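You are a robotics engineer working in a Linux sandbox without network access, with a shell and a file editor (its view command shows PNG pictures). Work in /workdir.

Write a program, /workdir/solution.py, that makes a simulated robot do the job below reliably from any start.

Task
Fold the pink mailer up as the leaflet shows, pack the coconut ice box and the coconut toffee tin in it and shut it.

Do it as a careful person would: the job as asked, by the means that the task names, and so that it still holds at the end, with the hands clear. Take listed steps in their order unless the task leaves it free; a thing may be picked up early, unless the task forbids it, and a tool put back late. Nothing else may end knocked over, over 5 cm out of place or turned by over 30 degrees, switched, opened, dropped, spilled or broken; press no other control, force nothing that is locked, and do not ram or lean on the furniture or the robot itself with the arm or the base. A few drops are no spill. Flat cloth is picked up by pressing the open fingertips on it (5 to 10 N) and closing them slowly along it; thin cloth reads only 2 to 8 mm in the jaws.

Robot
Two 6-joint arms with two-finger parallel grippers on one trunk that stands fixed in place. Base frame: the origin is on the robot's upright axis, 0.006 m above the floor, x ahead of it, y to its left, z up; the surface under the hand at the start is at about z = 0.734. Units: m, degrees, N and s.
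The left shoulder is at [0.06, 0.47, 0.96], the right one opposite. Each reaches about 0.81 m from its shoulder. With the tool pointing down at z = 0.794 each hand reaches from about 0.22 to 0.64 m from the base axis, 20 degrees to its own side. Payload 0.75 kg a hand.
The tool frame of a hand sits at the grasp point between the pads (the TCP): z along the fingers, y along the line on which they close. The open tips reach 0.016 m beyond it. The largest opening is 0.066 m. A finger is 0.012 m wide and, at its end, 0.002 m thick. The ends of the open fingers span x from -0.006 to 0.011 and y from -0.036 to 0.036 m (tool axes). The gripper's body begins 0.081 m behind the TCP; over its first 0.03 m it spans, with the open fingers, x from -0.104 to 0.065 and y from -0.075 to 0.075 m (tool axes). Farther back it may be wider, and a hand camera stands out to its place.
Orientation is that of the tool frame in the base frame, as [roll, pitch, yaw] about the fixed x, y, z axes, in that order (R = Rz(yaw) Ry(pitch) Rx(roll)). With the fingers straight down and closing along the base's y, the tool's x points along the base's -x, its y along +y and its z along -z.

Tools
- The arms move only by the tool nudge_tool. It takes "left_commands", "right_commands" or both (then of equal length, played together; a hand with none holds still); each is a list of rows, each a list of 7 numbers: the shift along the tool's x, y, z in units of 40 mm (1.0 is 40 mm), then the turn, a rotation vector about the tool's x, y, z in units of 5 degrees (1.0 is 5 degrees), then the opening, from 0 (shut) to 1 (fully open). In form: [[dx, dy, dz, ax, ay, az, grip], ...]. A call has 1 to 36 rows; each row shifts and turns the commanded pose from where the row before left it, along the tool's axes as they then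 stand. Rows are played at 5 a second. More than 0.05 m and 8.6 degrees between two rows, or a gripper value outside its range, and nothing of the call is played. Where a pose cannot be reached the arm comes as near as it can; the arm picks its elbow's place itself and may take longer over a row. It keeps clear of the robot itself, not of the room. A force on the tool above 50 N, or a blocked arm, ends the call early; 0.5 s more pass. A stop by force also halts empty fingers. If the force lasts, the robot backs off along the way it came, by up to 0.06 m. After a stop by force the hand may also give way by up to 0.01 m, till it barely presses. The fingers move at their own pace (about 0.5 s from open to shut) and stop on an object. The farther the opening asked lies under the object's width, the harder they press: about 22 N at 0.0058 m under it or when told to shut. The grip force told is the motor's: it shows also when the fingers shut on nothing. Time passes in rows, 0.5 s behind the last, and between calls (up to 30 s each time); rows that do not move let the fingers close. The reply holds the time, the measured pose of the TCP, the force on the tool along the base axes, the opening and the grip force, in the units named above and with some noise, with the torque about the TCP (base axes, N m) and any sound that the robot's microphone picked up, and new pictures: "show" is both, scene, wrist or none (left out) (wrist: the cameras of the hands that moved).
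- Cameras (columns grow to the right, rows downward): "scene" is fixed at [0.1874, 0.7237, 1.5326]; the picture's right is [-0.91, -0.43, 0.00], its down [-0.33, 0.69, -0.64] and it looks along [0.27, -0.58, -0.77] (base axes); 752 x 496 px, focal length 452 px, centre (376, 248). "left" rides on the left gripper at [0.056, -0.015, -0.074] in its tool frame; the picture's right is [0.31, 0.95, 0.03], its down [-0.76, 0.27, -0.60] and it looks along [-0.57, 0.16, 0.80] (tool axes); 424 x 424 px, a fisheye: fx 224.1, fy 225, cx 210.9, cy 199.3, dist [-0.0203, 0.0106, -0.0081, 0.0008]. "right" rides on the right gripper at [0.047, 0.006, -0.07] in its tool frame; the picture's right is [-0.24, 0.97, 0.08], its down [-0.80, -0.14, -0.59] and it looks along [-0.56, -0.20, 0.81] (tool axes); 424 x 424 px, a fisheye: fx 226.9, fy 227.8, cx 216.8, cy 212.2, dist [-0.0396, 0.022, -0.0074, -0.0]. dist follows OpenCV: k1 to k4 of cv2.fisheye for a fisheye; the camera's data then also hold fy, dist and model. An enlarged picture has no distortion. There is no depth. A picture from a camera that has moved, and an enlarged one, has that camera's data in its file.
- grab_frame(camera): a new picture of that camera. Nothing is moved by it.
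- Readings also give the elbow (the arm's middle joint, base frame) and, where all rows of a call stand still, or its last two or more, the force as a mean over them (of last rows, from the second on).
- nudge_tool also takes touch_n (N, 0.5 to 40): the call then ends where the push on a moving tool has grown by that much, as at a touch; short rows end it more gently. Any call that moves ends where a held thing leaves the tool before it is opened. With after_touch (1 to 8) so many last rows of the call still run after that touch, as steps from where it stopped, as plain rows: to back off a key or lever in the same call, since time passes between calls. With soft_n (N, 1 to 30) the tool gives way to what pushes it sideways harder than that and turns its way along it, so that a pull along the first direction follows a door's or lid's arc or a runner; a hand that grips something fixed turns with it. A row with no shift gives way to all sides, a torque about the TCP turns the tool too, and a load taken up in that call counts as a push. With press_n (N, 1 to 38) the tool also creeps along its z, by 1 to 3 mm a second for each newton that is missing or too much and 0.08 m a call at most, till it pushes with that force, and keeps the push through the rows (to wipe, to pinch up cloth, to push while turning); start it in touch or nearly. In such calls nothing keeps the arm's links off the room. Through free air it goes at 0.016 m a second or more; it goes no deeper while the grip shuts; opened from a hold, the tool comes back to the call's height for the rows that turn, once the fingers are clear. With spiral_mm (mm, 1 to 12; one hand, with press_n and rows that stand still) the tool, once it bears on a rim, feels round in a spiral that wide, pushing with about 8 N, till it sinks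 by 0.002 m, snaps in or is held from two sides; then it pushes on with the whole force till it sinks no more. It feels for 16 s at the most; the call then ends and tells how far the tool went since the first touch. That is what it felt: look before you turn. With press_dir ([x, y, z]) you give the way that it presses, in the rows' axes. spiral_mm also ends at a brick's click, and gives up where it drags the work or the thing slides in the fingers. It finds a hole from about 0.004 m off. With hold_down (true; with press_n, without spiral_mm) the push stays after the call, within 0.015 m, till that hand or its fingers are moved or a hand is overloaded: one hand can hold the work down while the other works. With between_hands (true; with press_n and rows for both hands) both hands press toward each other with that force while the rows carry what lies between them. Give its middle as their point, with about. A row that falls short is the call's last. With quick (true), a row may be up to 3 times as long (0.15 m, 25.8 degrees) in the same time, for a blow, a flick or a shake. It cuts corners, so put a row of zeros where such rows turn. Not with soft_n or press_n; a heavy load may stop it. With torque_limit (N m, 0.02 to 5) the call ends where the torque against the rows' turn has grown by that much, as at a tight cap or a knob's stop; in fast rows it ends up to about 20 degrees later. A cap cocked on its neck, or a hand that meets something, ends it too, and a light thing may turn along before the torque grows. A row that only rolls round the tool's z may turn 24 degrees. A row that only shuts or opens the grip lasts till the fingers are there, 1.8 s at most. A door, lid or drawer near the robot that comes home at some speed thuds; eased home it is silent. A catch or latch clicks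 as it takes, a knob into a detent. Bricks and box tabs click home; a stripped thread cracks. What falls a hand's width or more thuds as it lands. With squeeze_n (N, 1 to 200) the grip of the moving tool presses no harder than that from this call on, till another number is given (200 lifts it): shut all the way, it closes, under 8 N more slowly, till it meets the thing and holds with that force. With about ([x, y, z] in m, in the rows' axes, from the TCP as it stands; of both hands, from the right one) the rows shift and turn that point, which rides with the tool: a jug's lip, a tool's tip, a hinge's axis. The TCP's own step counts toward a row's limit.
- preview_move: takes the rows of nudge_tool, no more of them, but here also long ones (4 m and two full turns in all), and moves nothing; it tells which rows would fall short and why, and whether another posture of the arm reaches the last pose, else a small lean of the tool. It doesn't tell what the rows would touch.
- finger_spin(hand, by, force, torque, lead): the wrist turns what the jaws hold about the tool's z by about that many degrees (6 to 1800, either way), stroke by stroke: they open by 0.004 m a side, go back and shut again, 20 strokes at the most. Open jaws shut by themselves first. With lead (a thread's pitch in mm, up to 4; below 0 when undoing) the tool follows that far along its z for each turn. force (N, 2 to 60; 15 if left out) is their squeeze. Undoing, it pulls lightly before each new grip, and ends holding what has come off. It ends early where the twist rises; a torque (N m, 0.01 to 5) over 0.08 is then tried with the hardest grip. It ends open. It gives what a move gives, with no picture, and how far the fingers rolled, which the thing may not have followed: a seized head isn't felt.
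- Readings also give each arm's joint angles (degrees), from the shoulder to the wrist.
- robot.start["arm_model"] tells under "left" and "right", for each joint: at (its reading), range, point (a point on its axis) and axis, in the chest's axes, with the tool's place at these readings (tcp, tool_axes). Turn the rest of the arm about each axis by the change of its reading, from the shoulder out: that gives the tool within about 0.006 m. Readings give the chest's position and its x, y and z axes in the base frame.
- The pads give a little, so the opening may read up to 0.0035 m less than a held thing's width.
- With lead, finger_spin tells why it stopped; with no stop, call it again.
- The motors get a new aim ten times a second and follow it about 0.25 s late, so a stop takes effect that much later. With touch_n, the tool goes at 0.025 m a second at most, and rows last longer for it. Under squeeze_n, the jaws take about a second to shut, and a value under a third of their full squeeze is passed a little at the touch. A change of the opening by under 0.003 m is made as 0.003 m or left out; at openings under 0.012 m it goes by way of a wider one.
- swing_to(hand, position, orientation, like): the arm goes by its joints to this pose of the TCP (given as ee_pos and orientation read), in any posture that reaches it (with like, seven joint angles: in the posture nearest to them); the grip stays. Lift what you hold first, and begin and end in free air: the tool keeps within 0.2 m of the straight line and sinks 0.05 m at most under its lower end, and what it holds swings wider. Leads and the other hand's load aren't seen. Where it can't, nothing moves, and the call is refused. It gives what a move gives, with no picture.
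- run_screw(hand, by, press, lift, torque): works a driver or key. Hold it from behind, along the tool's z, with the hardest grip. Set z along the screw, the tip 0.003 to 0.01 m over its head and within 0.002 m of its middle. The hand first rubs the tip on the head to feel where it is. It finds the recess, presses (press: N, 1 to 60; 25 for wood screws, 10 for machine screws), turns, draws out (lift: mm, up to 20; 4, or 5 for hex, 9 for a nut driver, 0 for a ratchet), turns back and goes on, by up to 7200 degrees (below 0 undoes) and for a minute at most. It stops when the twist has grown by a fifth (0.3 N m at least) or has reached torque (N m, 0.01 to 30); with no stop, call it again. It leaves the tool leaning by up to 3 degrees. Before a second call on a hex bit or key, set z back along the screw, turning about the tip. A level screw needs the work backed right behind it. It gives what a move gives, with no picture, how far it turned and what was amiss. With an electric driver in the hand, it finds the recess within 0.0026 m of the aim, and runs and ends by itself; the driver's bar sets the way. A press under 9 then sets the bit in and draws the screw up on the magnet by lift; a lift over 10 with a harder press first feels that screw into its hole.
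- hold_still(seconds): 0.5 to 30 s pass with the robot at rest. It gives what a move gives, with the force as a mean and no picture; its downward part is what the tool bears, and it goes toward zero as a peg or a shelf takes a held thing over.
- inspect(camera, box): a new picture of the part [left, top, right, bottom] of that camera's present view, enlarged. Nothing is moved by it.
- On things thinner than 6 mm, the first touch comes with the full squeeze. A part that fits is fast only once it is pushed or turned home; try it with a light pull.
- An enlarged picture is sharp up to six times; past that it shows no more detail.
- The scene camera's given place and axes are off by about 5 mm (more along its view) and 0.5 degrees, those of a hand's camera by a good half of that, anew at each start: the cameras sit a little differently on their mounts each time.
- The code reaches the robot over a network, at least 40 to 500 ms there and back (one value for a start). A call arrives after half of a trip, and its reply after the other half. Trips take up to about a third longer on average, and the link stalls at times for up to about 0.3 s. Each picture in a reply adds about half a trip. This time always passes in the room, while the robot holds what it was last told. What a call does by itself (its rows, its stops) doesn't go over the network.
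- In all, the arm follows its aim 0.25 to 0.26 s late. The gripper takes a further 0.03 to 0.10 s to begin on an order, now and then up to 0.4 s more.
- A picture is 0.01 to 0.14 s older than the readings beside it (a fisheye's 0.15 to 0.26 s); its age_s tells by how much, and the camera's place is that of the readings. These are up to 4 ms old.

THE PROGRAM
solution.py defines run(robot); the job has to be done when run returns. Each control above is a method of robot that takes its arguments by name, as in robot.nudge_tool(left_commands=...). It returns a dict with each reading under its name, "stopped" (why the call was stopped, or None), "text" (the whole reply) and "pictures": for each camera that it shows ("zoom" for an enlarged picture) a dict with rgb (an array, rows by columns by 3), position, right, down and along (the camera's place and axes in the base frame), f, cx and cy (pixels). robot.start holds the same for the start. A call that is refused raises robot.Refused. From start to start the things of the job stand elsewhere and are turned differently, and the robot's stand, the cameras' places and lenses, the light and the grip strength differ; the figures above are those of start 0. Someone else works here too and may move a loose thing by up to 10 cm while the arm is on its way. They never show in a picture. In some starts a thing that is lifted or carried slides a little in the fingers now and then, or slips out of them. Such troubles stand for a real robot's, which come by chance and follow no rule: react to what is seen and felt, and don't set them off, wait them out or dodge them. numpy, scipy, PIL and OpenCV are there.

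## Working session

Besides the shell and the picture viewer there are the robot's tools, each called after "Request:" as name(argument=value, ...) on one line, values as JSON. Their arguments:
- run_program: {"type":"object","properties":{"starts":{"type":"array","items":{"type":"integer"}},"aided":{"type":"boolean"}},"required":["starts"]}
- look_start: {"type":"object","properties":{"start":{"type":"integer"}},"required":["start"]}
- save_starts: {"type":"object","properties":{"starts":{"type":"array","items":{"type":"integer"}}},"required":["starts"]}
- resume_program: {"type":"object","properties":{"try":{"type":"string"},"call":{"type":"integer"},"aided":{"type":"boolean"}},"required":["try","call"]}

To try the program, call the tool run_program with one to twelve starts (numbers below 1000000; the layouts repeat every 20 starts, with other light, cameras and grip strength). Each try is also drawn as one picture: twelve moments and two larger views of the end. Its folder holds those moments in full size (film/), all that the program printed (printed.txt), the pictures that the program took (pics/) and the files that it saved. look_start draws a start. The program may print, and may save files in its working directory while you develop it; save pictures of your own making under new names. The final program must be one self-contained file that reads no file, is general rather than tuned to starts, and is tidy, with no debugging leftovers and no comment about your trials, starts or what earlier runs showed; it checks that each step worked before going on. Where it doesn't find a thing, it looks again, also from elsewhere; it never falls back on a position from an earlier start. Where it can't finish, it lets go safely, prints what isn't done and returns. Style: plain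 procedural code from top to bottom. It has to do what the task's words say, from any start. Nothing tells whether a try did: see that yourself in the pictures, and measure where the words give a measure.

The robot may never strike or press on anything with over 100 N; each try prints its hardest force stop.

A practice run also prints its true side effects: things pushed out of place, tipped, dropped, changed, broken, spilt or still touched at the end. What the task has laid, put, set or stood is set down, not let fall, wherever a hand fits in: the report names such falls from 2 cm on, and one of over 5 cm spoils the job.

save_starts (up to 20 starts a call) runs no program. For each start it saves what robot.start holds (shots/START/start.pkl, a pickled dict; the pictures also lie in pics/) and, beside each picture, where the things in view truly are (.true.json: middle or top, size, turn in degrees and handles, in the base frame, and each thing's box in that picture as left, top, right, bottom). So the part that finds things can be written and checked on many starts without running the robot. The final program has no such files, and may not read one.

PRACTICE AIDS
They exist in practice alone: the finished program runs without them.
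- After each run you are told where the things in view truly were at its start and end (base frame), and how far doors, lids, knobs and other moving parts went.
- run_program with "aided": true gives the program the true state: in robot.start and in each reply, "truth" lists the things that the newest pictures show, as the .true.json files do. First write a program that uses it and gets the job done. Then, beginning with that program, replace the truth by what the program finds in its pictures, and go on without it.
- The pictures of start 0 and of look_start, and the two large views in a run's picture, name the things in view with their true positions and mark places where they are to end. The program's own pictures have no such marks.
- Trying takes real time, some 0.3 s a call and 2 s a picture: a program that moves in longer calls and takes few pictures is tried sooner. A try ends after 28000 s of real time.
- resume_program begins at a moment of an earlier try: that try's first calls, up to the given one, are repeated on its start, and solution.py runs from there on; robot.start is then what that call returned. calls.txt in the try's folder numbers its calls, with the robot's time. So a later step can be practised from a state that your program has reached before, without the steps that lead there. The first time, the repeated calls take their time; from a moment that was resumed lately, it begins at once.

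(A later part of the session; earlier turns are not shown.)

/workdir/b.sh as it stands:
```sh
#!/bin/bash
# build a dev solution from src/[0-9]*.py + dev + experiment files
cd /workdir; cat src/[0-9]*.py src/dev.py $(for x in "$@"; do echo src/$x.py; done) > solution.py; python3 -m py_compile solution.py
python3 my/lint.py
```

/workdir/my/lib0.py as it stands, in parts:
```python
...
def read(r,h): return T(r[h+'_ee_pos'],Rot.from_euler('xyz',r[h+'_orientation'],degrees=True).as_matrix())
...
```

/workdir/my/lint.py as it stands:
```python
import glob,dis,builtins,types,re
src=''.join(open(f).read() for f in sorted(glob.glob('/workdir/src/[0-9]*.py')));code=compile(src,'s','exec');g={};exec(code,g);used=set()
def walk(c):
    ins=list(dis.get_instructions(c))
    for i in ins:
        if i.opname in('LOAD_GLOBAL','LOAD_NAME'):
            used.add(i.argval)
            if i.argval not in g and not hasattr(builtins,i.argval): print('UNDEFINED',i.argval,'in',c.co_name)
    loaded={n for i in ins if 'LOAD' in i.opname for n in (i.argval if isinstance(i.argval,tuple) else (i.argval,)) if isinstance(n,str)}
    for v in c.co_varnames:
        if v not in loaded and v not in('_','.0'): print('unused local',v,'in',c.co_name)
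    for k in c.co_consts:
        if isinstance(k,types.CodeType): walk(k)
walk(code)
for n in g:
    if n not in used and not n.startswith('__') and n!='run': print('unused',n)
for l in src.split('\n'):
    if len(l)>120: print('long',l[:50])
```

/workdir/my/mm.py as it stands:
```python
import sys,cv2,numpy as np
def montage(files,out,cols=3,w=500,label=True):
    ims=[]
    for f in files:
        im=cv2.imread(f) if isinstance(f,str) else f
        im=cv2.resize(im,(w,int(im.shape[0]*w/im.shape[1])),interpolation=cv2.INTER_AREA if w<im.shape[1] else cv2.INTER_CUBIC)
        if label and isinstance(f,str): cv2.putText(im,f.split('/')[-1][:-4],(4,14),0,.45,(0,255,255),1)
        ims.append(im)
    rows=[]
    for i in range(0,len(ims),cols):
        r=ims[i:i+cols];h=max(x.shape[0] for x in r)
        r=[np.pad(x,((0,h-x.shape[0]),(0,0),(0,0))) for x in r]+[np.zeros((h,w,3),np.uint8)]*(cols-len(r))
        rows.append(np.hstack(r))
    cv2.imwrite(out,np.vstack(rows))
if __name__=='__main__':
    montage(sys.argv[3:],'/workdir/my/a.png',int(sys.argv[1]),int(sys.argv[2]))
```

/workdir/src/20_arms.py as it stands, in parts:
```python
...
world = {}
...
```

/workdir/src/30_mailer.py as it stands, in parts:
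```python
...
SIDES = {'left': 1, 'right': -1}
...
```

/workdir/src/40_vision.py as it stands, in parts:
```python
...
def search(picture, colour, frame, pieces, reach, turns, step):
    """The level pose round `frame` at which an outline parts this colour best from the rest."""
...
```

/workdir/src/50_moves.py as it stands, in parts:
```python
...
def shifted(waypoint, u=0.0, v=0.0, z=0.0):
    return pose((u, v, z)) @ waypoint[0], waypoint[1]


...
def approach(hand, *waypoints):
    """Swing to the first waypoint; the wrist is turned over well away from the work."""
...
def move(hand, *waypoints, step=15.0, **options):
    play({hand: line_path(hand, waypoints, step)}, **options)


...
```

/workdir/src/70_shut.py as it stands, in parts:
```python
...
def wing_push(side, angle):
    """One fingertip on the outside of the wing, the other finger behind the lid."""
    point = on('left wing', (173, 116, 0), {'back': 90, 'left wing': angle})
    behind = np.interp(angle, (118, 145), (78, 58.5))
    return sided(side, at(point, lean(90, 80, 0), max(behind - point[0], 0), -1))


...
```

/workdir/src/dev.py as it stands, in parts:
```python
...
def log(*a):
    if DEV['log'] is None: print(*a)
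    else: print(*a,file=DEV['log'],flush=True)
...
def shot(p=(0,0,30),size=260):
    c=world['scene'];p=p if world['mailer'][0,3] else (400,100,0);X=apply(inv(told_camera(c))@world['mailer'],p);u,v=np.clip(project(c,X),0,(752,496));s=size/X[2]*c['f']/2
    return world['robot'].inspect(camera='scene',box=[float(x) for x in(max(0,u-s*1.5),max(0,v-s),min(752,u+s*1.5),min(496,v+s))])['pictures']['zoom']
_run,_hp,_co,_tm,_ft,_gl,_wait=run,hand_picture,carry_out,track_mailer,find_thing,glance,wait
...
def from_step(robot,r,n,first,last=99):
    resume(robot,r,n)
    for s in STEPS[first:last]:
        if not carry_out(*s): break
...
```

View /workdir/runs/002_start6/pics/001_zoom.png

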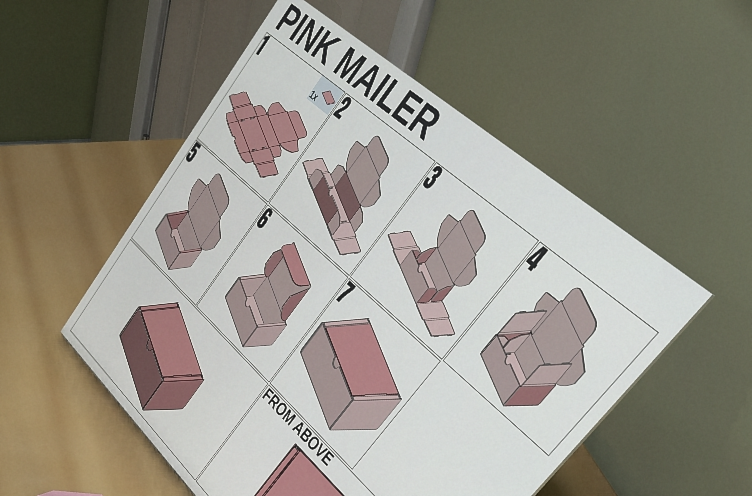

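```bash
cd /workdir && cat > f.sh <<'E'
#!/bin/bash
# build the final file
cd /workdir; python3 - <<'P'
import glob
s=''.join(open(f).read() for f in sorted(glob.glob('src/[0-9]*.py'))).rstrip()+'\n'
open('solution.py','w').write(s)
P
python3 -m py_compile solution.py; python3 my/lint.py; awk 'length>120' solution.py; grep -n -i -E 'truth|open\(|pickle|debug|trial|TODO' solution.py; wc -l solution.py; md5sum solution.py
E
chmod +x f.sh; ./f.sh; python3 - <<'E'
import re,ast
s=open('/workdir/solution.py').read();t=ast.parse(s)
names=[n.name for n in t.body if isinstance(n,ast.FunctionDef)]+[x.id for n in t.body if isinstance(n,ast.Assign) for y in n.targets for x in ast.walk(y) if isinstance(x,ast.Name)]
print([n for n in names if len(re.findall(r'\b'+n+r'\b',s))<2])
E
```

```text
711:def go_and_open(hand, waypoint):
767:    go_and_open(hand, view)
863:        go_and_open(hand, sided(hand, shifted(view, z=20 * attempt)))
1643 solution.py
a9c83304396c43c3f8cad92d994a4240  solution.py
['run']
```

Request:
run_program(starts=[74,75,76,77,78,79,80,81,82,83])

```text
start 74: the program ran to its end; ended at 1139 s after 576 calls; force stops 0; side effects: none; picture: runs/075_start74/film.png
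truly, at the start (base frame, m): pink mailer middle [0.315, 0.001, 0.735], turned -109.0 degrees; coconut ice box middle [0.423, -0.36, 0.747], turned -121.0 degrees; pink mailer inside top [0.319, 0.0, 0.736], turned -109.0 degrees; coconut toffee tin middle [0.377, -0.316, 0.747], turned -34.0 degrees; pink mailer back wall middle [0.398, -0.028, 0.735], turned to -0.0 degrees (shut 90.0, open 0.0); pink mailer right back ear middle [0.362, -0.126, 0.735], turned to 0.0 degrees (shut 90.0, open 0.0); pink mailer left back ear middle [0.432, 0.072, 0.735], turned to 0.0 degrees (shut 90.0, open 0.0); pink mailer right outer wall middle [0.277, -0.107, 0.735], turned to -0.0 degrees (shut 90.0, open 0.0); pink mailer left outer wall middle [0.353, 0.11, 0.735], turned to -0.0 degrees (shut 90.0, open 0.0); pink mailer front wall middle [0.232, 0.031, 0.735], turned to 0.0 degrees (shut 90.0, open 0.0); pink mailer lid middle [0.48, -0.057, 0.735], turned to -0.0 degrees (shut 90.0, open 0.0); pink mailer right wall top middle [0.265, -0.14, 0.735], turned to 0.0 degrees (shut 90.0, open 0.0); pink mailer left wall top middle [0.365, 0.143, 0.735], turned to 0.0 degrees (shut 90.0, open 0.0); pink mailer right front ear middle [0.198, -0.069, 0.735], turned to -0.0 degrees (shut 90.0, open 0.0); pink mailer left front ear middle [0.268, 0.129, 0.735], turned to -0.0 degrees (shut 90.0, open 0.0); pink mailer right lid wing middle [0.448, -0.147, 0.735], turned to 0.0 degrees (shut 90.0, open 0.0)
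truly, at the end (base frame, m): pink mailer middle [0.393, 0.081, 0.735], turned -85.0 degrees; coconut ice box middle [0.401, 0.115, 0.746], turned -175.0 degrees; pink mailer inside top [0.397, 0.081, 0.736], turned -85.0 degrees; coconut toffee tin middle [0.391, 0.054, 0.746], turned -1.0 degrees; black sweets tray middle [0.407, -0.341, 0.739], turned -102.0 degrees; pink mailer left wall top middle [0.386, 0.161, 0.798], turned to 87.1 degrees (shut 90.0, open 0.0); pink mailer left outer wall middle [0.385, 0.164, 0.766], turned to 89.6 degrees (shut 90.0, open 0.0); pink mailer left lid wing middle [0.387, 0.153, 0.772], turned to 89.1 degrees (shut 90.0, open 0.0)
truly, parts that move: pink mailer back wall turns from 90 (shut) to 0 (open) degrees: -0 at the start, -0.2 to 149.7 on the way, 91.1 at the end; pink mailer right back ear turns from 90 (shut) to 0 (open) degrees: 0 at the start, -34.9 to 159.1 on the way, 89.5 at the end; pink mailer left back ear turns from 90 (shut) to 0 (open) degrees: 0 at the start, -38.9 to 157.7 on the way, 89.5 at the end; pink mailer right outer wall turns from 90 (shut) to 0 (open) degrees: -0 at the start, -1 to 90.5 on the way, 89.6 at the end; pink mailer left outer wall turns from 90 (shut) to 0 (open) degrees: -0 at the start, -12.2 to 90.4 on the way, 89.6 at the end; pink mailer front wall turns from 90 (shut) to 0 (open) degrees: 0 at the start, 0 to 149.9 on the way, 89.3 at the end; pink mailer lid turns from 90 (shut) to 0 (open) degrees: -0 at the start, -1 to 91.3 on the way, 91.3 at the end; pink mailer right wall top turns from 90 (shut) to 0 (open) degrees: 0 at the start, -0.1 to 98.6 on the way, 90.1 at the end
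Trouble at "fold the left back ear in": the ear jammed.
The mailer is folded, packed and shut.

start 75: the program ran to its end; ended at 1111 s after 591 calls; force stops 0; side effects: none; picture: runs/075_start75/film.png
truly, at the start (base frame, m): pink mailer middle [0.343, 0.15, 0.743], turned -91.0 degrees; coconut ice box middle [0.406, -0.207, 0.755], turned -69.0 degrees; pink mailer inside top [0.347, 0.15, 0.745], turned -91.0 degrees; coconut toffee tin middle [0.499, -0.217, 0.755], turned 11.0 degrees; pink mailer back wall middle [0.431, 0.148, 0.743], turned to -0.0 degrees (shut 90.0, open 0.0); pink mailer left outer wall middle [0.345, 0.265, 0.743], turned to -0.0 degrees (shut 90.0, open 0.0); pink mailer left back ear middle [0.431, 0.253, 0.743], turned to 0.0 degrees (shut 90.0, open 0.0); pink mailer left wall top middle [0.345, 0.299, 0.743], turned to 0.0 degrees (shut 90.0, open 0.0); pink mailer front wall middle [0.255, 0.151, 0.743], turned to 0.0 degrees (shut 90.0, open 0.0); pink mailer left front ear middle [0.258, 0.256, 0.743], turned to -0.0 degrees (shut 90.0, open 0.0); pink mailer left inner wall middle [0.346, 0.334, 0.743], turned to 0.0 degrees (shut 90.0, open 0.0); pink mailer lid middle [0.517, 0.147, 0.743], turned to -0.0 degrees (shut 90.0, open 0.0); pink mailer right outer wall middle [0.341, 0.035, 0.743], turned to -0.0 degrees (shut 90.0, open 0.0); pink mailer right back ear middle [0.428, 0.043, 0.743], turned to 0.0 degrees (shut 90.0, open 0.0); pink mailer left lid wing middle [0.519, 0.242, 0.743], turned to 0.0 degrees (shut 90.0, open 0.0); pink mailer right front ear middle [0.255, 0.046, 0.743], turned to -0.0 degrees (shut 90.0, open 0.0)
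truly, at the end (base frame, m): pink mailer middle [0.389, 0.081, 0.744], turned -83.0 degrees; coconut ice box middle [0.392, 0.118, 0.754], turned -169.0 degrees; pink mailer inside top [0.393, 0.081, 0.745], turned -83.0 degrees; coconut toffee tin middle [0.393, 0.055, 0.754], turned 40.0 degrees; pink mailer left lid wing middle [0.403, 0.162, 0.857], turned to 73.1 degrees (shut 90.0, open 0.0); pink mailer left wall top middle [0.379, 0.16, 0.806], turned to 94.9 degrees (shut 90.0, open 0.0); pink mailer tuck flap middle [0.398, 0.082, 0.914], turned to 81.5 degrees (shut 90.0, open 0.0); black sweets tray middle [0.451, -0.225, 0.748], turned 87.0 degrees; pink mailer left outer wall middle [0.378, 0.164, 0.775], turned to 89.6 degrees (shut 90.0, open 0.0); pink mailer left inner wall middle [0.379, 0.157, 0.775], turned to 85.1 degrees (shut 90.0, open 0.0); pink mailer lid middle [0.435, 0.086, 0.861], turned to 9.1 degrees (shut 90.0, open 0.0)
truly, parts that move: pink mailer back wall turns from 90 (shut) to 0 (open) degrees: -0 at the start, -0.2 to 148.8 on the way, 90.7 at the end; pink mailer left outer wall turns from 90 (shut) to 0 (open) degrees: -0 at the start, -0 to 90.4 on the way, 89.6 at the end; pink mailer left back ear turns from 90 (shut) to 0 (open) degrees: 0 at the start, -39 to 159.4 on the way, 89.5 at the end; pink mailer left wall top turns from 90 (shut) to 0 (open) degrees: 0 at the start, 0 to 98.4 on the way, 94.9 at the end; pink mailer front wall turns from 90 (shut) to 0 (open) degrees: 0 at the start, 0 to 149.8 on the way, 89.9 at the end; pink mailer left front ear turns from 90 (shut) to 0 (open) degrees: -0 at the start, -40.2 to 160 on the way, 89.5 at the end; pink mailer left inner wall turns from 90 (shut) to 0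 (open) degrees: 0 at the start, 0 to 111 on the way, 85.1 at the end; pink mailer lid turns from 90 (shut) to 0 (open) degrees: -0 at the start, -2.1 to 23.1 on the way, 9.1 at the end
Trouble at "shut the lid": the tuck flap does not go in.
Trouble at "shut the lid": the tuck flap does not go in.
Trouble at "shut the lid": the tuck flap does not go in.
Trouble at "shut the lid": the tuck flap does not go in.
Not done: shut the lid.

start 76: the program ran to its end; ended at 1006 s after 570 calls; force stops 0; side effects: gift lid is still touched; gift flap is still touched; picture: runs/075_start76/film.png
truly, at the start (base frame, m): pink mailer middle [0.362, 0.114, 0.744], turned -97.0 degrees; coconut ice box middle [0.368, -0.241, 0.757], turned -92.0 degrees; pink mailer inside top [0.366, 0.114, 0.746], turned -97.0 degrees; coconut toffee tin middle [0.271, -0.255, 0.756], turned -99.0 degrees; black sweets tray middle [0.328, -0.245, 0.749], turned -70.0 degrees; pink mailer right inner wall middle [0.341, -0.069, 0.744], turned to 0.0 degrees (shut 90.0, open 0.0); pink mailer right wall top middle [0.345, -0.035, 0.744], turned to 0.0 degrees (shut 90.0, open 0.0); pink mailer right outer wall middle [0.349, 0.0, 0.744], turned to -0.0 degrees (shut 90.0, open 0.0); pink mailer right back ear middle [0.436, 0.0, 0.744], turned to 0.0 degrees (shut 90.0, open 0.0); pink mailer front wall middle [0.275, 0.124, 0.744], turned to 0.0 degrees (shut 90.0, open 0.0); pink mailer right front ear middle [0.264, 0.02, 0.744], turned to -0.0 degrees (shut 90.0, open 0.0); pink mailer right lid wing middle [0.525, -0.001, 0.744], turned to 0.0 degrees (shut 90.0, open 0.0); pink mailer left front ear middle [0.289, 0.229, 0.744], turned to -0.0 degrees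 (shut 90.0, open 0.0); pink mailer left outer wall middle [0.376, 0.228, 0.744], turned to -0.0 degrees (shut 90.0, open 0.0); pink mailer back wall middle [0.45, 0.104, 0.744], turned to -0.0 degrees (shut 90.0, open 0.0); pink mailer left wall top middle [0.38, 0.263, 0.744], turned to 0.0 degrees (shut 90.0, open 0.0)
truly, at the end (base frame, m): pink mailer middle [0.365, 0.386, 0.939], turned 0.0 degrees; coconut ice box middle [0.315, 0.381, 0.95], turned -90.0 degrees; coconut toffee tin middle [0.37, 0.362, 0.955], turned -144.0 degrees; pink mailer tuck flap middle [0.36, 0.44, 1.093], turned to 113.5 degrees (shut 90.0, open 0.0); pink mailer lid middle [0.361, 0.46, 1.046], turned to 2.2 degrees (shut 90.0, open 0.0); pink mailer right lid wing middle [0.44, 0.438, 1.052], turned to 73.2 degrees (shut 90.0, open 0.0); pink mailer left lid wing middle [0.283, 0.438, 1.047], turned to 74.0 degrees (shut 90.0, open 0.0); pink mailer right wall top middle [0.443, 0.397, 1.004], turned to 94.7 degrees (shut 90.0, open 0.0); pink mailer back wall middle [0.364, 0.447, 0.961], turned to 89.6 degrees (shut 90.0, open 0.0); pink mailer left wall top middle [0.283, 0.396, 0.999], turned to 94.8 degrees (shut 90.0, open 0.0); pink mailer right inner wall middle [0.44, 0.391, 0.973], turned to 84.6 degrees (shut 90.0, open 0.0); pink mailer right outer wall middle [0.447, 0.391, 0.973], turned to 89.6 degrees (shut 90.0, open 0.0); pink mailer left back ear middle [0.284, 0.422, 0.962], turned to 89.5 degrees (shut 90.0, open 0.0); pink mailer front wall middle [0.364, 0.335, 0.98], turned to 89.6 degrees (shut 90.0, open 0.0); pink mailer left outer wall middle [0.28, 0.391, 0.968], turned to 89.6 degrees (shut 90.0, open 0.0); black sweets tray middle [0.328, -0.245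, 0.749], turned -70.0 degrees
truly, parts that move: pink mailer right inner wall turns from 90 (shut) to 0 (open) degrees: 0 at the start, 0 to 109.8 on the way, 84.6 at the end; pink mailer right wall top turns from 90 (shut) to 0 (open) degrees: 0 at the start, -0.1 to 98.5 on the way, 94.7 at the end; pink mailer right outer wall turns from 90 (shut) to 0 (open) degrees: -0 at the start, -1.1 to 90.5 on the way, 89.6 at the end; pink mailer right back ear turns from 90 (shut) to 0 (open) degrees: 0 at the start, -23.4 to 156.1 on the way, 89.5 at the end; pink mailer front wall turns from 90 (shut) to 0 (open) degrees: 0 at the start, 0 to 145.5 on the way, 89.6 at the end; pink mailer right front ear turns from 90 (shut) to 0 (open) degrees: -0 at the start, -20.5 to 160.6 on the way, 89.5 at the end; pink mailer right lid wing turns from 90 (shut) to 0 (open) degrees: 0 at the start, -15.2 to 126.6 on the way, 73.2 at the end; pink mailer left front ear turns from 90 (shut) to 0 (open) degrees: -0 at the start, -36.5 to 160.8 on the way, 89.5 at the end
Trouble at "shut the lid": the tuck flap does not go in.
Trouble at "shut the lid": the mailer does not look as expected.
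Trouble at "shut the lid": the mailer does not look as expected.
Trouble at "shut the lid": the mailer does not look as expected.
Not done: shut the lid.

start 77: the program ran to its end; ended at 1023 s after 512 calls; force stops 0; side effects: none; picture: runs/075_start77/film.png
truly, at the start (base frame, m): pink mailer middle [0.358, 0.13, 0.749], turned -66.0 degrees; coconut ice box middle [0.55, -0.178, 0.761], turned -154.0 degrees; pink mailer inside top [0.361, 0.131, 0.75], turned -66.0 degrees; coconut toffee tin middle [0.578, -0.299, 0.76], turned -114.0 degrees; pink mailer back wall middle [0.438, 0.166, 0.749], turned to -0.0 degrees (shut 90.0, open 0.0); pink mailer left back ear middle [0.394, 0.261, 0.749], turned to 0.0 degrees (shut 90.0, open 0.0); pink mailer left outer wall middle [0.311, 0.235, 0.749], turned to -0.0 degrees (shut 90.0, open 0.0); pink mailer left wall top middle [0.297, 0.267, 0.749], turned to 0.0 degrees (shut 90.0, open 0.0); pink mailer front wall middle [0.278, 0.094, 0.749], turned to 0.0 degrees (shut 90.0, open 0.0); pink mailer left front ear middle [0.236, 0.19, 0.749], turned to -0.0 degrees (shut 90.0, open 0.0); black sweets tray middle [0.565, -0.23, 0.753], turned 11.0 degrees; pink mailer lid middle [0.517, 0.201, 0.749], turned to -0.0 degrees (shut 90.0, open 0.0); pink mailer left inner wall middle [0.283, 0.298, 0.749], turned to 0.0 degrees (shut 90.0, open 0.0); pink mailer left lid wing middle [0.478, 0.288, 0.749], turned to 0.0 degrees (shut 90.0, open 0.0); pink mailer right back ear middle [0.48, 0.069, 0.749], turned to 0.0 degrees (shut 90.0, open 0.0); pink mailer right outer wall middle [0.405, 0.025, 0.749], turned to -0.0 degrees (shut 90.0, open 0.0)
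truly, at the end (base frame, m): pink mailer middle [0.396, 0.083, 0.749], turned -86.0 degrees; coconut ice box middle [0.393, 0.117, 0.76], turned -169.0 degrees; pink mailer inside top [0.4, 0.083, 0.75], turned -86.0 degrees; coconut toffee tin middle [0.403, 0.052, 0.759], turned -118.0 degrees; pink mailer left wall top middle [0.389, 0.163, 0.812], turned to 87.7 degrees (shut 90.0, open 0.0); pink mailer left outer wall middle [0.389, 0.166, 0.78], turned to 89.6 degrees (shut 90.0, open 0.0); pink mailer left lid wing middle [0.391, 0.155, 0.786], turned to 89.9 degrees (shut 90.0, open 0.0); pink mailer left inner wall middle [0.39, 0.159, 0.781], turned to 91.6 degrees (shut 90.0, open 0.0); black sweets tray middle [0.565, -0.229, 0.753], turned 11.0 degrees
truly, parts that move: pink mailer back wall turns from 90 (shut) to 0 (open) degrees: -0 at the start, -0.2 to 149.2 on the way, 91.1 at the end; pink mailer left back ear turns from 90 (shut) to 0 (open) degrees: 0 at the start, -38.6 to 155.2 on the way, 89.5 at the end; pink mailer left outer wall turns from 90 (shut) to 0 (open) degrees: -0 at the start, -0 to 90.4 on the way, 89.6 at the end; pink mailer left wall top turns from 90 (shut) to 0 (open) degrees: 0 at the start, 0 to 98.3 on the way, 87.7 at the end; pink mailer front wall turns from 90 (shut) to 0 (open) degrees: 0 at the start, 0 to 148.7 on the way, 89.3 at the end; pink mailer left front ear turns from 90 (shut) to 0 (open) degrees: -0 at the start, -39 to 162.2 on the way, 89.5 at the end; pink mailer lid turns from 90 (shut) to 0 (open) degrees: -0 at the start, -1.1 to 91.3 on the way, 91.3 at the end; pink mailer left inner wall turns from 90 (shut) to 0 (open) degrees: 0 at the start, 0 to 110.4 on the way, 91.6 at the end
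The mailer is folded, packed and shut.

start 78: the program ran to its end; ended at 960 s after 504 calls; force stops 0; side effects: none; picture: runs/075_start78/film.png
truly, at the start (base frame, m): pink mailer middle [0.323, 0.063, 0.733], turned -85.0 degrees; coconut ice box middle [0.456, -0.249, 0.745], turned -77.0 degrees; pink mailer inside top [0.327, 0.063, 0.734], turned -85.0 degrees; coconut toffee tin middle [0.392, -0.268, 0.745], turned -129.0 degrees; pink mailer back wall middle [0.411, 0.071, 0.733], turned to -0.0 degrees (shut 90.0, open 0.0); pink mailer right outer wall middle [0.334, -0.052, 0.733], turned to -0.0 degrees (shut 90.0, open 0.0); pink mailer right back ear middle [0.419, -0.034, 0.733], turned to 0.0 degrees (shut 90.0, open 0.0); pink mailer front wall middle [0.236, 0.054, 0.733], turned to 0.0 degrees (shut 90.0, open 0.0); pink mailer left outer wall middle [0.312, 0.177, 0.733], turned to -0.0 degrees (shut 90.0, open 0.0); pink mailer left back ear middle [0.399, 0.175, 0.733], turned to 0.0 degrees (shut 90.0, open 0.0); pink mailer right wall top middle [0.337, -0.087, 0.733], turned to 0.0 degrees (shut 90.0, open 0.0); pink mailer right front ear middle [0.247, -0.05, 0.733], turned to -0.0 degrees (shut 90.0, open 0.0); pink mailer lid middle [0.497, 0.079, 0.733], turned to -0.0 degrees (shut 90.0, open 0.0); pink mailer left front ear middle [0.227, 0.159, 0.733], turned to -0.0 degrees (shut 90.0, open 0.0); pink mailer left wall top middle [0.309, 0.212, 0.733], turned to 0.0 degrees (shut 90.0, open 0.0); pink mailer right lid wing middle [0.506, -0.016, 0.733], turned to 0.0 degrees (shut 90.0, open 0.0)
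truly, at the end (base frame, m): pink mailer middle [0.397, 0.089, 0.733], turned -84.0 degrees; coconut ice box middle [0.398, 0.124, 0.744], turned -170.0 degrees; pink mailer inside top [0.401, 0.089, 0.734], turned -84.0 degrees; coconut toffee tin middle [0.404, 0.059, 0.744], turned -132.0 degrees; pink mailer left wall top middle [0.389, 0.168, 0.796], turned to 94.9 degrees (shut 90.0, open 0.0); black sweets tray middle [0.434, -0.258, 0.737], turned -94.0 degrees; pink mailer left outer wall middle [0.389, 0.172, 0.765], turned to 89.6 degrees (shut 90.0, open 0.0); pink mailer left lid wing middle [0.391, 0.161, 0.77], turned to 88.0 degrees (shut 90.0, open 0.0); pink mailer left inner wall middle [0.39, 0.165, 0.764], turned to 85.4 degrees (shut 90.0, open 0.0)
truly, parts that move: pink mailer back wall turns from 90 (shut) to 0 (open) degrees: -0 at the start, -0.2 to 145.7 on the way, 91.1 at the end; pink mailer right outer wall turns from 90 (shut) to 0 (open) degrees: -0 at the start, -2.5 to 90.5 on the way, 89.6 at the end; pink mailer right back ear turns from 90 (shut) to 0 (open) degrees: 0 at the start, -22.1 to 155.2 on the way, 89.5 at the end; pink mailer front wall turns from 90 (shut) to 0 (open) degrees: 0 at the start, 0 to 145.9 on the way, 89.3 at the end; pink mailer left outer wall turns from 90 (shut) to 0 (open) degrees: -0 at the start, -0 to 90.4 on the way, 89.6 at the end; pink mailer left back ear turns from 90 (shut) to 0 (open) degrees: 0 at the start, -36.3 to 156.6 on the way, 89.5 at the end; pink mailer right wall top turns from 90 (shut) to 0 (open) degrees: 0 at the start, -0.1 to 96 on the way, 88.7 at the end; pink mailer right front ear turns from 90 (shut) to 0 (open) degrees: -0 at the start, -21.6 to 164 on the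 way, 89.5 at the end
The mailer is folded, packed and shut.

start 79: the program ran to its end; ended at 947 s after 511 calls; force stops 0; side effects: none; picture: runs/075_start79/film.png
truly, at the start (base frame, m): pink mailer middle [0.317, -0.016, 0.749], turned -84.0 degrees; coconut ice box middle [0.492, -0.355, 0.762], turned -174.0 degrees; pink mailer inside top [0.321, -0.015, 0.751], turned -84.0 degrees; coconut toffee tin middle [0.428, -0.289, 0.762], turned -21.0 degrees; pink mailer left outer wall middle [0.305, 0.099, 0.749], turned to -0.0 degrees (shut 90.0, open 0.0); pink mailer front wall middle [0.23, -0.025, 0.749], turned to 0.0 degrees (shut 90.0, open 0.0); black sweets tray middle [0.462, -0.313, 0.754], turned -149.0 degrees; pink mailer left front ear middle [0.22, 0.08, 0.749], turned to -0.0 degrees (shut 90.0, open 0.0); pink mailer left wall top middle [0.301, 0.133, 0.749], turned to 0.0 degrees (shut 90.0, open 0.0); pink mailer back wall middle [0.405, -0.007, 0.749], turned to -0.0 degrees (shut 90.0, open 0.0); pink mailer left back ear middle [0.392, 0.098, 0.749], turned to 0.0 degrees (shut 90.0, open 0.0); pink mailer left inner wall middle [0.298, 0.168, 0.749], turned to 0.0 degrees (shut 90.0, open 0.0); pink mailer right inner wall middle [0.336, -0.199, 0.749], turned to 0.0 degrees (shut 90.0, open 0.0); pink mailer right outer wall middle [0.329, -0.13, 0.749], turned to -0.0 degrees (shut 90.0, open 0.0); pink mailer right front ear middle [0.241, -0.129, 0.749], turned to -0.0 degrees (shut 90.0, open 0.0); pink mailer right back ear middle [0.414, -0.111, 0.749], turned to 0.0 degrees (shut 90.0, open 0.0)
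truly, at the end (base frame, m): pink mailer middle [0.394, 0.081, 0.749], turned -85.0 degrees; coconut ice box middle [0.395, 0.114, 0.761], turned -173.0 degrees; pink mailer inside top [0.398, 0.082, 0.751], turned -85.0 degrees; coconut toffee tin middle [0.398, 0.052, 0.761], turned 37.0 degrees; black sweets tray middle [0.462, -0.313, 0.754], turned -149.0 degrees; pink mailer left wall top middle [0.386, 0.161, 0.812], turned to 91.0 degrees (shut 90.0, open 0.0); pink mailer left outer wall middle [0.386, 0.164, 0.781], turned to 89.6 degrees (shut 90.0, open 0.0); pink mailer left lid wing middle [0.388, 0.153, 0.787], turned to 90.2 degrees (shut 90.0, open 0.0)
truly, parts that move: pink mailer left outer wall turns from 90 (shut) to 0 (open) degrees: -0 at the start, -0 to 90.4 on the way, 89.6 at the end; pink mailer front wall turns from 90 (shut) to 0 (open) degrees: 0 at the start, 0 to 147 on the way, 89.3 at the end; pink mailer left front ear turns from 90 (shut) to 0 (open) degrees: -0 at the start, -38.2 to 161.2 on the way, 89.5 at the end; pink mailer left wall top turns from 90 (shut) to 0 (open) degrees: 0 at the start, 0 to 98.9 on the way, 91 at the end; pink mailer back wall turns from 90 (shut) to 0 (open) degrees: -0 at the start, -0.2 to 145.7 on the way, 91 at the end; pink mailer left back ear turns from 90 (shut) to 0 (open) degrees: 0 at the start, -35.6 to 158.2 on the way, 89.5 at the end; pink mailer left inner wall turns from 90 (shut) to 0 (open) degrees: 0 at the start, 0 to 109.9 on the way, 88.3 at the end; pink mailer right inner wall turns from 90 (shut) to 0 (open) degrees: 0 at the start, -0.1 to 110.9 on the way, 86.5 at the end
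The mailer is folded, packed and shut.

start 80: the program ran to its end; ended at 1136 s after 622 calls; force stops 0; side effects: gift lid is still touched; gift flap is still touched; picture: runs/075_start80/film.png
truly, at the start (base frame, m): pink mailer middle [0.351, 0.272, 0.735], turned -67.0 degrees; coconut ice box middle [0.534, -0.185, 0.747], turned -163.0 degrees; pink mailer inside top [0.355, 0.274, 0.736], turned -67.0 degrees; coconut toffee tin middle [0.523, -0.086, 0.748], turned -93.0 degrees; pink mailer left back ear middle [0.389, 0.403, 0.735], turned to 0.0 degrees (shut 90.0, open 0.0); pink mailer back wall middle [0.432, 0.307, 0.735], turned to -0.0 degrees (shut 90.0, open 0.0); pink mailer left outer wall middle [0.306, 0.378, 0.735], turned to -0.0 degrees (shut 90.0, open 0.0); pink mailer left wall top middle [0.292, 0.41, 0.735], turned to 0.0 degrees (shut 90.0, open 0.0); pink mailer left lid wing middle [0.474, 0.429, 0.735], turned to 0.0 degrees (shut 90.0, open 0.0); pink mailer lid middle [0.511, 0.341, 0.735], turned to -0.0 degrees (shut 90.0, open 0.0); pink mailer left inner wall middle [0.279, 0.442, 0.735], turned to 0.0 degrees (shut 90.0, open 0.0); pink mailer left front ear middle [0.23, 0.335, 0.735], turned to -0.0 degrees (shut 90.0, open 0.0); pink mailer front wall middle [0.27, 0.238, 0.735], turned to 0.0 degrees (shut 90.0, open 0.0); pink mailer right back ear middle [0.472, 0.21, 0.735], turned to 0.0 degrees (shut 90.0, open 0.0); pink mailer right outer wall middle [0.396, 0.167, 0.735], turned to -0.0 degrees (shut 90.0, open 0.0); pink mailer right lid wing middle [0.549, 0.253, 0.735], turned to 0.0 degrees (shut 90.0, open 0.0)
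truly, at the end (base frame, m): pink mailer middle [0.371, 0.414, 0.904], turned 1.0 degrees; coconut ice box middle [0.321, 0.404, 0.91], turned -89.0 degrees; coconut toffee tin middle [0.373, 0.385, 0.913], turned -85.0 degrees; pink mailer tuck flap middle [0.355, 0.443, 1.076], turned to 106.3 degrees (shut 90.0, open 0.0); pink mailer lid middle [0.359, 0.467, 1.028], turned to -8.6 degrees (shut 90.0, open 0.0); pink mailer right lid wing middle [0.431, 0.445, 1.036], turned to 88.0 degrees (shut 90.0, open 0.0); pink mailer left lid wing middle [0.28, 0.444, 1.022], turned to 73.0 degrees (shut 90.0, open 0.0); pink mailer right wall top middle [0.445, 0.408, 0.974], turned to 92.9 degrees (shut 90.0, open 0.0); pink mailer back wall middle [0.367, 0.467, 0.942], turned to 89.0 degrees (shut 90.0, open 0.0); pink mailer left wall top middle [0.285, 0.406, 0.959], turned to 94.8 degrees (shut 90.0, open 0.0); pink mailer right inner wall middle [0.444, 0.411, 0.943], turned to 86.4 degrees (shut 90.0, open 0.0); pink mailer right outer wall middle [0.451, 0.411, 0.944], turned to 89.6 degrees (shut 90.0, open 0.0); pink mailer left outer wall middle [0.285, 0.41, 0.928], turned to 89.6 degrees (shut 90.0, open 0.0); pink mailer front wall middle [0.369, 0.354, 0.929], turned to 89.8 degrees (shut 90.0, open 0.0)
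truly, parts that move: pink mailer left back ear turns from 90 (shut) to 0 (open) degrees: 0 at the start, -38.6 to 161.5 on the way, 89.5 at the end; pink mailer back wall turns from 90 (shut) to 0 (open) degrees: -0 at the start, -0.2 to 148.3 on the way, 89 at the end; pink mailer left outer wall turns from 90 (shut) to 0 (open) degrees: -0 at the start, -0 to 90.4 on the way, 89.6 at the end; pink mailer left wall top turns from 90 (shut) to 0 (open) degrees: 0 at the start, -0.1 to 99.2 on the way, 94.8 at the end; pink mailer left lid wing turns from 90 (shut) to 0 (open) degrees: 0 at the start, 0 to 155.9 on the way, 73 at the end; pink mailer lid turns from 90 (shut) to 0 (open) degrees: -0 at the start, -8.6 to 22.9 on the way, -8.6 at the end; pink mailer left inner wall turns from 90 (shut) to 0 (open) degrees: 0 at the start, 0 to 111 on the way, 85.2 at the end; pink mailer left front ear turns from 90 (shut) to 0 (open) degrees: -0 at the start, -39.3 to 160.1 on the way, 89.5 at the end
Trouble at "shut the lid": the tuck flap does not go in.
Trouble at "shut the lid": the tuck flap does not go in.
Trouble at "shut the lid": the lid sprang open.
Trouble at "shut the lid": the tuck flap does not go in.
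Not done: shut the lid.

start 81: the program ran to its end; ended at 1123 s after 505 calls; force stops 0; side effects: none; picture: runs/075_start81/film.png
truly, at the start (base frame, m): pink mailer middle [0.305, 0.019, 0.741], turned -109.0 degrees; coconut ice box middle [0.367, -0.392, 0.753], turned -161.0 degrees; pink mailer inside top [0.309, 0.018, 0.743], turned -109.0 degrees; coconut toffee tin middle [0.418, -0.315, 0.753], turned 25.0 degrees; black sweets tray middle [0.379, -0.362, 0.746], turned 149.0 degrees; pink mailer right inner wall middle [0.246, -0.155, 0.741], turned to 0.0 degrees (shut 90.0, open 0.0); pink mailer right back ear middle [0.353, -0.108, 0.741], turned to 0.0 degrees (shut 90.0, open 0.0); pink mailer right wall top middle [0.257, -0.123, 0.741], turned to 0.0 degrees (shut 90.0, open 0.0); pink mailer right lid wing middle [0.44, -0.127, 0.741], turned to 0.0 degrees (shut 90.0, open 0.0); pink mailer front wall middle [0.222, 0.047, 0.741], turned to 0.0 degrees (shut 90.0, open 0.0); pink mailer back wall middle [0.389, -0.009, 0.741], turned to -0.0 degrees (shut 90.0, open 0.0); pink mailer right outer wall middle [0.268, -0.09, 0.741], turned to -0.0 degrees (shut 90.0, open 0.0); pink mailer right front ear middle [0.189, -0.052, 0.741], turned to -0.0 degrees (shut 90.0, open 0.0); pink mailer left outer wall middle [0.342, 0.128, 0.741], turned to -0.0 degrees (shut 90.0, open 0.0); pink mailer left front ear middle [0.257, 0.146, 0.741], turned to -0.0 degrees (shut 90.0, open 0.0); pink mailer left back ear middle [0.421, 0.091, 0.741], turned to 0.0 degrees (shut 90.0, open 0.0)
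truly, at the end (base frame, m): pink mailer middle [0.398, 0.081, 0.741], turned -84.0 degrees; coconut ice box middle [0.396, 0.11, 0.752], turned 10.0 degrees; pink mailer inside top [0.402, 0.082, 0.743], turned -84.0 degrees; coconut toffee tin middle [0.403, 0.047, 0.752], turned 23.0 degrees; black sweets tray middle [0.379, -0.362, 0.746], turned 149.0 degrees; pink mailer left wall top middle [0.389, 0.161, 0.804], turned to 90.7 degrees (shut 90.0, open 0.0); pink mailer left outer wall middle [0.389, 0.164, 0.773], turned to 89.6 degrees (shut 90.0, open 0.0); pink mailer left lid wing middle [0.391, 0.153, 0.779], turned to 90.0 degrees (shut 90.0, open 0.0); pink mailer left inner wall middle [0.39, 0.157, 0.773], turned to 88.7 degrees (shut 90.0, open 0.0)
truly, parts that move: pink mailer right inner wall turns from 90 (shut) to 0 (open) degrees: 0 at the start, 0 to 111.2 on the way, 88 at the end; pink mailer right back ear turns from 90 (shut) to 0 (open) degrees: 0 at the start, -25.6 to 156.8 on the way, 89.5 at the end; pink mailer right wall top turns from 90 (shut) to 0 (open) degrees: 0 at the start, -0.1 to 99.1 on the way, 91.4 at the end; pink mailer right lid wing turns from 90 (shut) to 0 (open) degrees: 0 at the start, -13.5 to 151.6 on the way, 89 at the end; pink mailer front wall turns from 90 (shut) to 0 (open) degrees: 0 at the start, 0 to 147.4 on the way, 89.3 at the end; pink mailer back wall turns from 90 (shut) to 0 (open) degrees: -0 at the start, -0.8 to 147.1 on the way, 91 at the end; pink mailer right outer wall turns from 90 (shut) to 0 (open) degrees: -0 at the start, -3.7 to 90.4 on the way, 89.6 at the end; pink mailer right front ear turns from 90 (shut) to 0 (open) degrees: -0 at the start, -25.7 to 160.3 on the way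, 89.5 at the end
The mailer is folded, packed and shut.

start 82: the program ran to its end; ended at 1116 s after 518 calls; force stops 0; side effects: none; picture: runs/075_start82/film.png
truly, at the start (base frame, m): pink mailer middle [0.4, 0.257, 0.747], turned -47.0 degrees; coconut ice box middle [0.564, 0.02, 0.759], turned 59.0 degrees; pink mailer inside top [0.403, 0.259, 0.748], turned -47.0 degrees; coconut toffee tin middle [0.608, -0.065, 0.76], turned -32.0 degrees; pink mailer front wall middle [0.336, 0.197, 0.747], turned to 0.0 degrees (shut 90.0, open 0.0); pink mailer left front ear middle [0.265, 0.274, 0.747], turned to -0.0 degrees (shut 90.0, open 0.0); pink mailer left outer wall middle [0.322, 0.341, 0.747], turned to -0.0 degrees (shut 90.0, open 0.0); pink mailer left wall top middle [0.298, 0.366, 0.747], turned to 0.0 degrees (shut 90.0, open 0.0); pink mailer left inner wall middle [0.275, 0.391, 0.747], turned to 0.0 degrees (shut 90.0, open 0.0); pink mailer back wall middle [0.465, 0.317, 0.747], turned to -0.0 degrees (shut 90.0, open 0.0); pink mailer left back ear middle [0.392, 0.393, 0.747], turned to 0.0 degrees (shut 90.0, open 0.0); pink mailer right front ear middle [0.409, 0.121, 0.747], turned to -0.0 degrees (shut 90.0, open 0.0); pink mailer right outer wall middle [0.479, 0.173, 0.747], turned to -0.0 degrees (shut 90.0, open 0.0); pink mailer right wall top middle [0.503, 0.147, 0.747], turned to 0.0 degrees (shut 90.0, open 0.0); pink mailer right back ear middle [0.535, 0.239, 0.747], turned to 0.0 degrees (shut 90.0, open 0.0); pink mailer lid middle [0.528, 0.376, 0.747], turned to -0.0 degrees (shut 90.0, open 0.0)
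truly, at the end (base frame, m): pink mailer middle [0.391, 0.088, 0.747], turned -83.0 degrees; coconut ice box middle [0.386, 0.13, 0.758], turned 12.0 degrees; pink mailer inside top [0.395, 0.089, 0.748], turned -83.0 degrees; coconut toffee tin middle [0.393, 0.061, 0.758], turned -65.0 degrees; pink mailer left wall top middle [0.381, 0.168, 0.81], turned to 90.7 degrees (shut 90.0, open 0.0); pink mailer left outer wall middle [0.381, 0.171, 0.779], turned to 89.6 degrees (shut 90.0, open 0.0); pink mailer left lid wing middle [0.384, 0.159, 0.784], turned to 91.6 degrees (shut 90.0, open 0.0)
truly, parts that move: pink mailer front wall turns from 90 (shut) to 0 (open) degrees: 0 at the start, 0 to 148.1 on the way, 89.3 at the end; pink mailer left front ear turns from 90 (shut) to 0 (open) degrees: -0 at the start, -39 to 160.3 on the way, 89.5 at the end; pink mailer left outer wall turns from 90 (shut) to 0 (open) degrees: -0 at the start, -0 to 90.4 on the way, 89.6 at the end; pink mailer left wall top turns from 90 (shut) to 0 (open) degrees: 0 at the start, 0 to 99.1 on the way, 90.7 at the end; pink mailer left inner wall turns from 90 (shut) to 0 (open) degrees: 0 at the start, 0 to 113.7 on the way, 88.7 at the end; pink mailer back wall turns from 90 (shut) to 0 (open) degrees: -0 at the start, -0.2 to 147 on the way, 91.1 at the end; pink mailer left back ear turns from 90 (shut) to 0 (open) degrees: 0 at the start, -36.5 to 158.5 on the way, 89.5 at the end; pink mailer right front ear turns from 90 (shut) to 0 (open) degrees: -0 at the start, -27.8 to 160.8 on the way, 89.5 at the end
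The mailer is folded, packed and shut.

start 83: the simulator could not run this start; take another
```

```bash
cd /workdir; ls runs/075_start75; ls runs/075_start75/pics | tail -40 | grep png | tr '\n' ' '; cat > W <<'E'
#!/usr/bin/env python3
import sys,glob,re
for p in sys.argv[1:]:
  for d in sorted(glob.glob(f'/workdir/runs/{p}*')):
    t=open(d+'/log.txt').read()
    if 'STEP 18' not in t: continue
    t=t[t.index('STEP 17' if 'STEP 17' in t else 'STEP 18'):];o={'RW':[],'LW':[],'lid':[],'tuck':[]}
    for l in t.split('\n'):
        for k in o:
            m=re.search(r' '+k+r'=(-?\d+)',l)
            if m and (k[1]=='W' or l.startswith('      T')):
                s=('v' if l.startswith('LOOK') else '')+m.group(1)
                if not o[k] or o[k][-1]!=s: o[k].append(s)
    print(d[-11:].replace('_start',' '),' | '.join(k+' '+' '.join(x for x in v if abs(int(x.strip('v')))>20) for k,v in o.items() if k[1]=='W'))
E
chmod +x W; ./W 052 054 070 073 074
```

```text
calls.txt
film
film.png
pics
printed.txt
solution.py
435_right.png 445_right.png 456_right.png 459_right.png 462_left.png 470_right.png 484_right.png 488_right.png 502_right.png 506_right.png 513_left.png 527_left.png 532_right.png 539_left.png 559_right.png 567_left.png 589_right.png 597_left.png 619_right.png 627_left.png 052 45 RW 151 v80 80 92 96 88 89 | LW 155 v100 91 90
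052 47 RW 154 v77 78 94 96 91 90 | LW 154 v88 90 v90 90
052 49 RW 151 v100 89 92 90 89 | LW 152 v88 89
052 50 RW 154 v81 82 94 97 90 | LW 154 v100 90
052 51 RW 151 v84 84 93 94 88 89 | LW 156 v100 92
054 52 RW 152 v87 88 93 95 88 89 | LW 153 v90 90
054 53 RW 154 v100 90 94 97 90 | LW 155 v100 91
054 54 RW 155 v90 91 93 94 91 | LW 156 v90 91
054 55 RW 153 v100 90 93 96 90 | LW 155 v89 90 v90 90
054 66 RW 154 v77 79 95 98 91 90 | LW 155 v100 v89 91
070 56 RW 153 v100 90 92 93 90 | LW 155 v100 91
070 57 RW 154 v100 90 92 96 90 | LW 152 v88 89
070 58 RW 152 v79 80 95 96 90 89 | LW 155 v78 79 88 89
070 59 RW 154 v80 80 94 97 90 | LW 154 v100 90 v90 90
070 60 RW 155 v75 76 96 98 91 | LW 153 v88 90
070 61 RW 152 v88 89 94 95 89 | LW 154 v90 90 v90 90
070 63 RW 153 v100 90 91 92 90 | LW 154 v81 82 88 89
073 64 RW 153 v87 89 95 98 90 | LW 154 v100 91
074 62 RW 154 v74 74 94 96 90 | LW 155 v85 87 88 89
074 65 RW 155 v79 79 94 95 88 89 | LW 155 v100 91
074 67 RW 151 v85 86 93 95 88 89 | LW 154 v100 89
074 69 RW 151 v88 89 92 94 89 | LW 157 v100 92
074 70 RW 153 v79 80 92 94 90 | LW 153 v100 89
074 71 RW 156 v89 91 94 95 92 91 | LW 157 v80 82 88 89
074 72 RW 147 v86 86 94 96 86 88 89 | LW 154 v85 87 88 89
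074 73 RW 152 v100 88 92 95 88 89 | LW 156 v100 91
```

```bash
cd /workdir && awk '/^STEP 18/{f=1} /^STEP 19/{f=0} f' runs/070_start60/log.txt | cut -c1-175 | sed 's/  */ /g'; grep '^STEP 1[789]' runs/074_start62/log.txt; python3 my/mm.py 4 370 runs/075_start75/pics/{506_right,513_left,527_left,532_right}.png runs/075_start76/film/1[01]* runs/075_start75/film/1[01]*
```

```text
STEP 18 at 465 fold the right wing in
LOOK 468 [393.3 81.2 4.5] moved [ 0.2 -0. 0.3] off [ 1. 1.4 -0.3] 97 0.75 back=89 RW=-1
472 833s fold_wing r [ 100.4 -112.9 118. ] err [-0.6 0.2 0.6] F [-5 -3 2] w5.3 [ 27 55 74 98 67 -129]
473 836s fold_wing r [ 48.7 -95.3 118. ] err [ 3.2 -3.2 -0.5] F [-3 -5 1] w58.2 [ 31 49 87 104 65 -138]
474 839s fold_wing r [ 48.3 -33. 118. ] err [ 4.5 -3.2 -0.6] F [-4 -7 3] w21.6 [ 37 54 76 107 59 -133]
 T 476 ([0.391, 0.086, 0.735], 9.0, 0) front=90 lid=1 tuck=58 LFE=90 LBE=90 LO=90 LT=93 LI=87 RBE=90 RT=93 RI=87 RW=155
477 848s fold_wing r [ 53.5 -152. 138. ] err [0.6 0.7 1. ] F [ 4 2 -3] w63.3 [ 25 44 93 100 69 -138]
481 856s go_and_open r [-70. -60. 195.] err [0.3 1.4 0.4] F [-1 -3 0] w66.1 [ 69 30 73 -23 64 62]
 T 483 ([0.389, 0.083, 0.735], 6.0, 0) front=90 back=89 lid=-1 tuck=58 LFE=90 LBE=90 LO=90 LT=93 LI=87 RFE=90 RT=93 RI=87
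LOOK 483 [395.5 81.3 6.6] moved [2.2 0.1 2.1] off [1.2 0.5 0.8] 117 0.83 back=88 RW=75
STEP 17 at 437 fold the tuck flap
STEP 18 at 461 fold the right wing in
STEP 19 at 479 fold the left wing in
```

View /workdir/my/a.png

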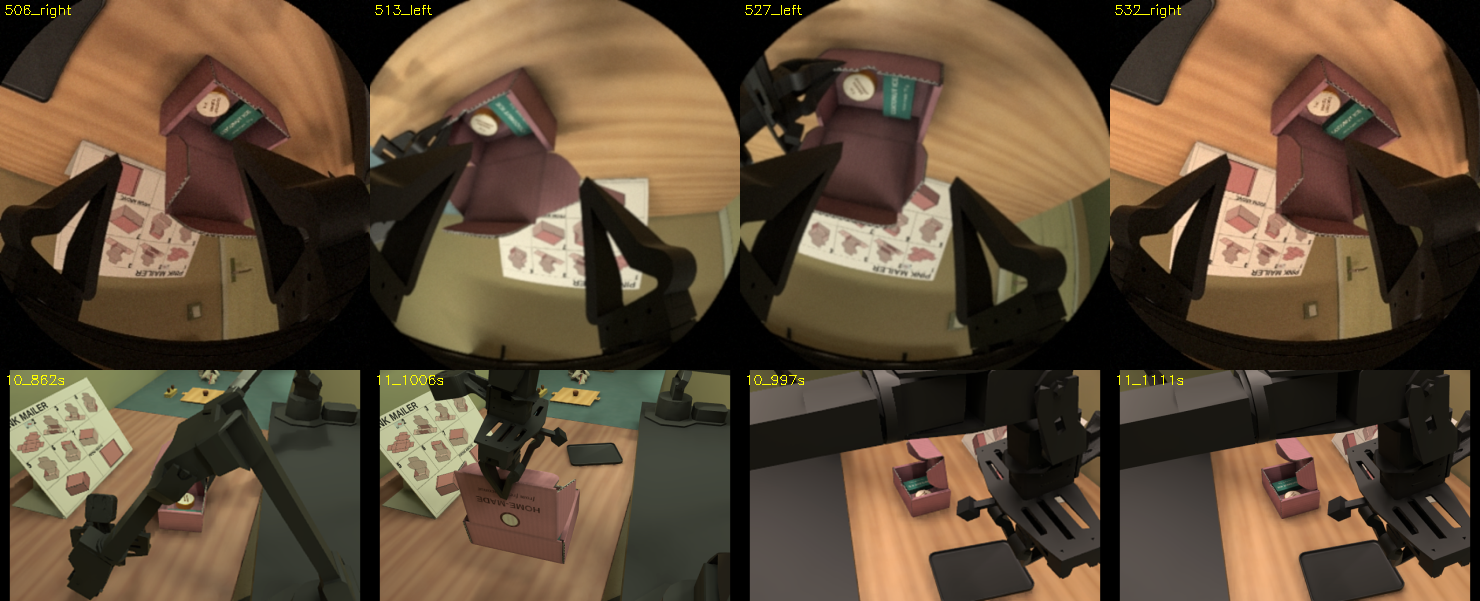

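```bash
cd /workdir && cat > src/x1.py <<'E'
def fold_wing(side):
    sweep = [wing_push(side, angle) for angle in np.linspace(-20, 157, 12)]
    start, out = shifted(sweep[0], u=25), 80 * SIDES[side]
    approach(side, shifted(start, v=out, z=20), *sweep[::4])
    move(side, start, step=25)
    move(side, *sweep[:6], step=7)
    s=lambda:(shot((40,60*SIDES[side],110),200),world['robot'].grab_frame(camera=side))
    s()
    move(side, *sweep[6:], step=7)
    _wait(5);s()
    for w in sweep[10:6:-1]: move(side,w,step=12);s()
    for k in (.15,.4,1): move(side, shifted(sweep[7], u=8*k, v=out*k, z=20*k), step=12);s()
def main(robot): from_step(robot,'070_start60',465,18,19)
E
./b.sh x1
```

```text
(no output)
```

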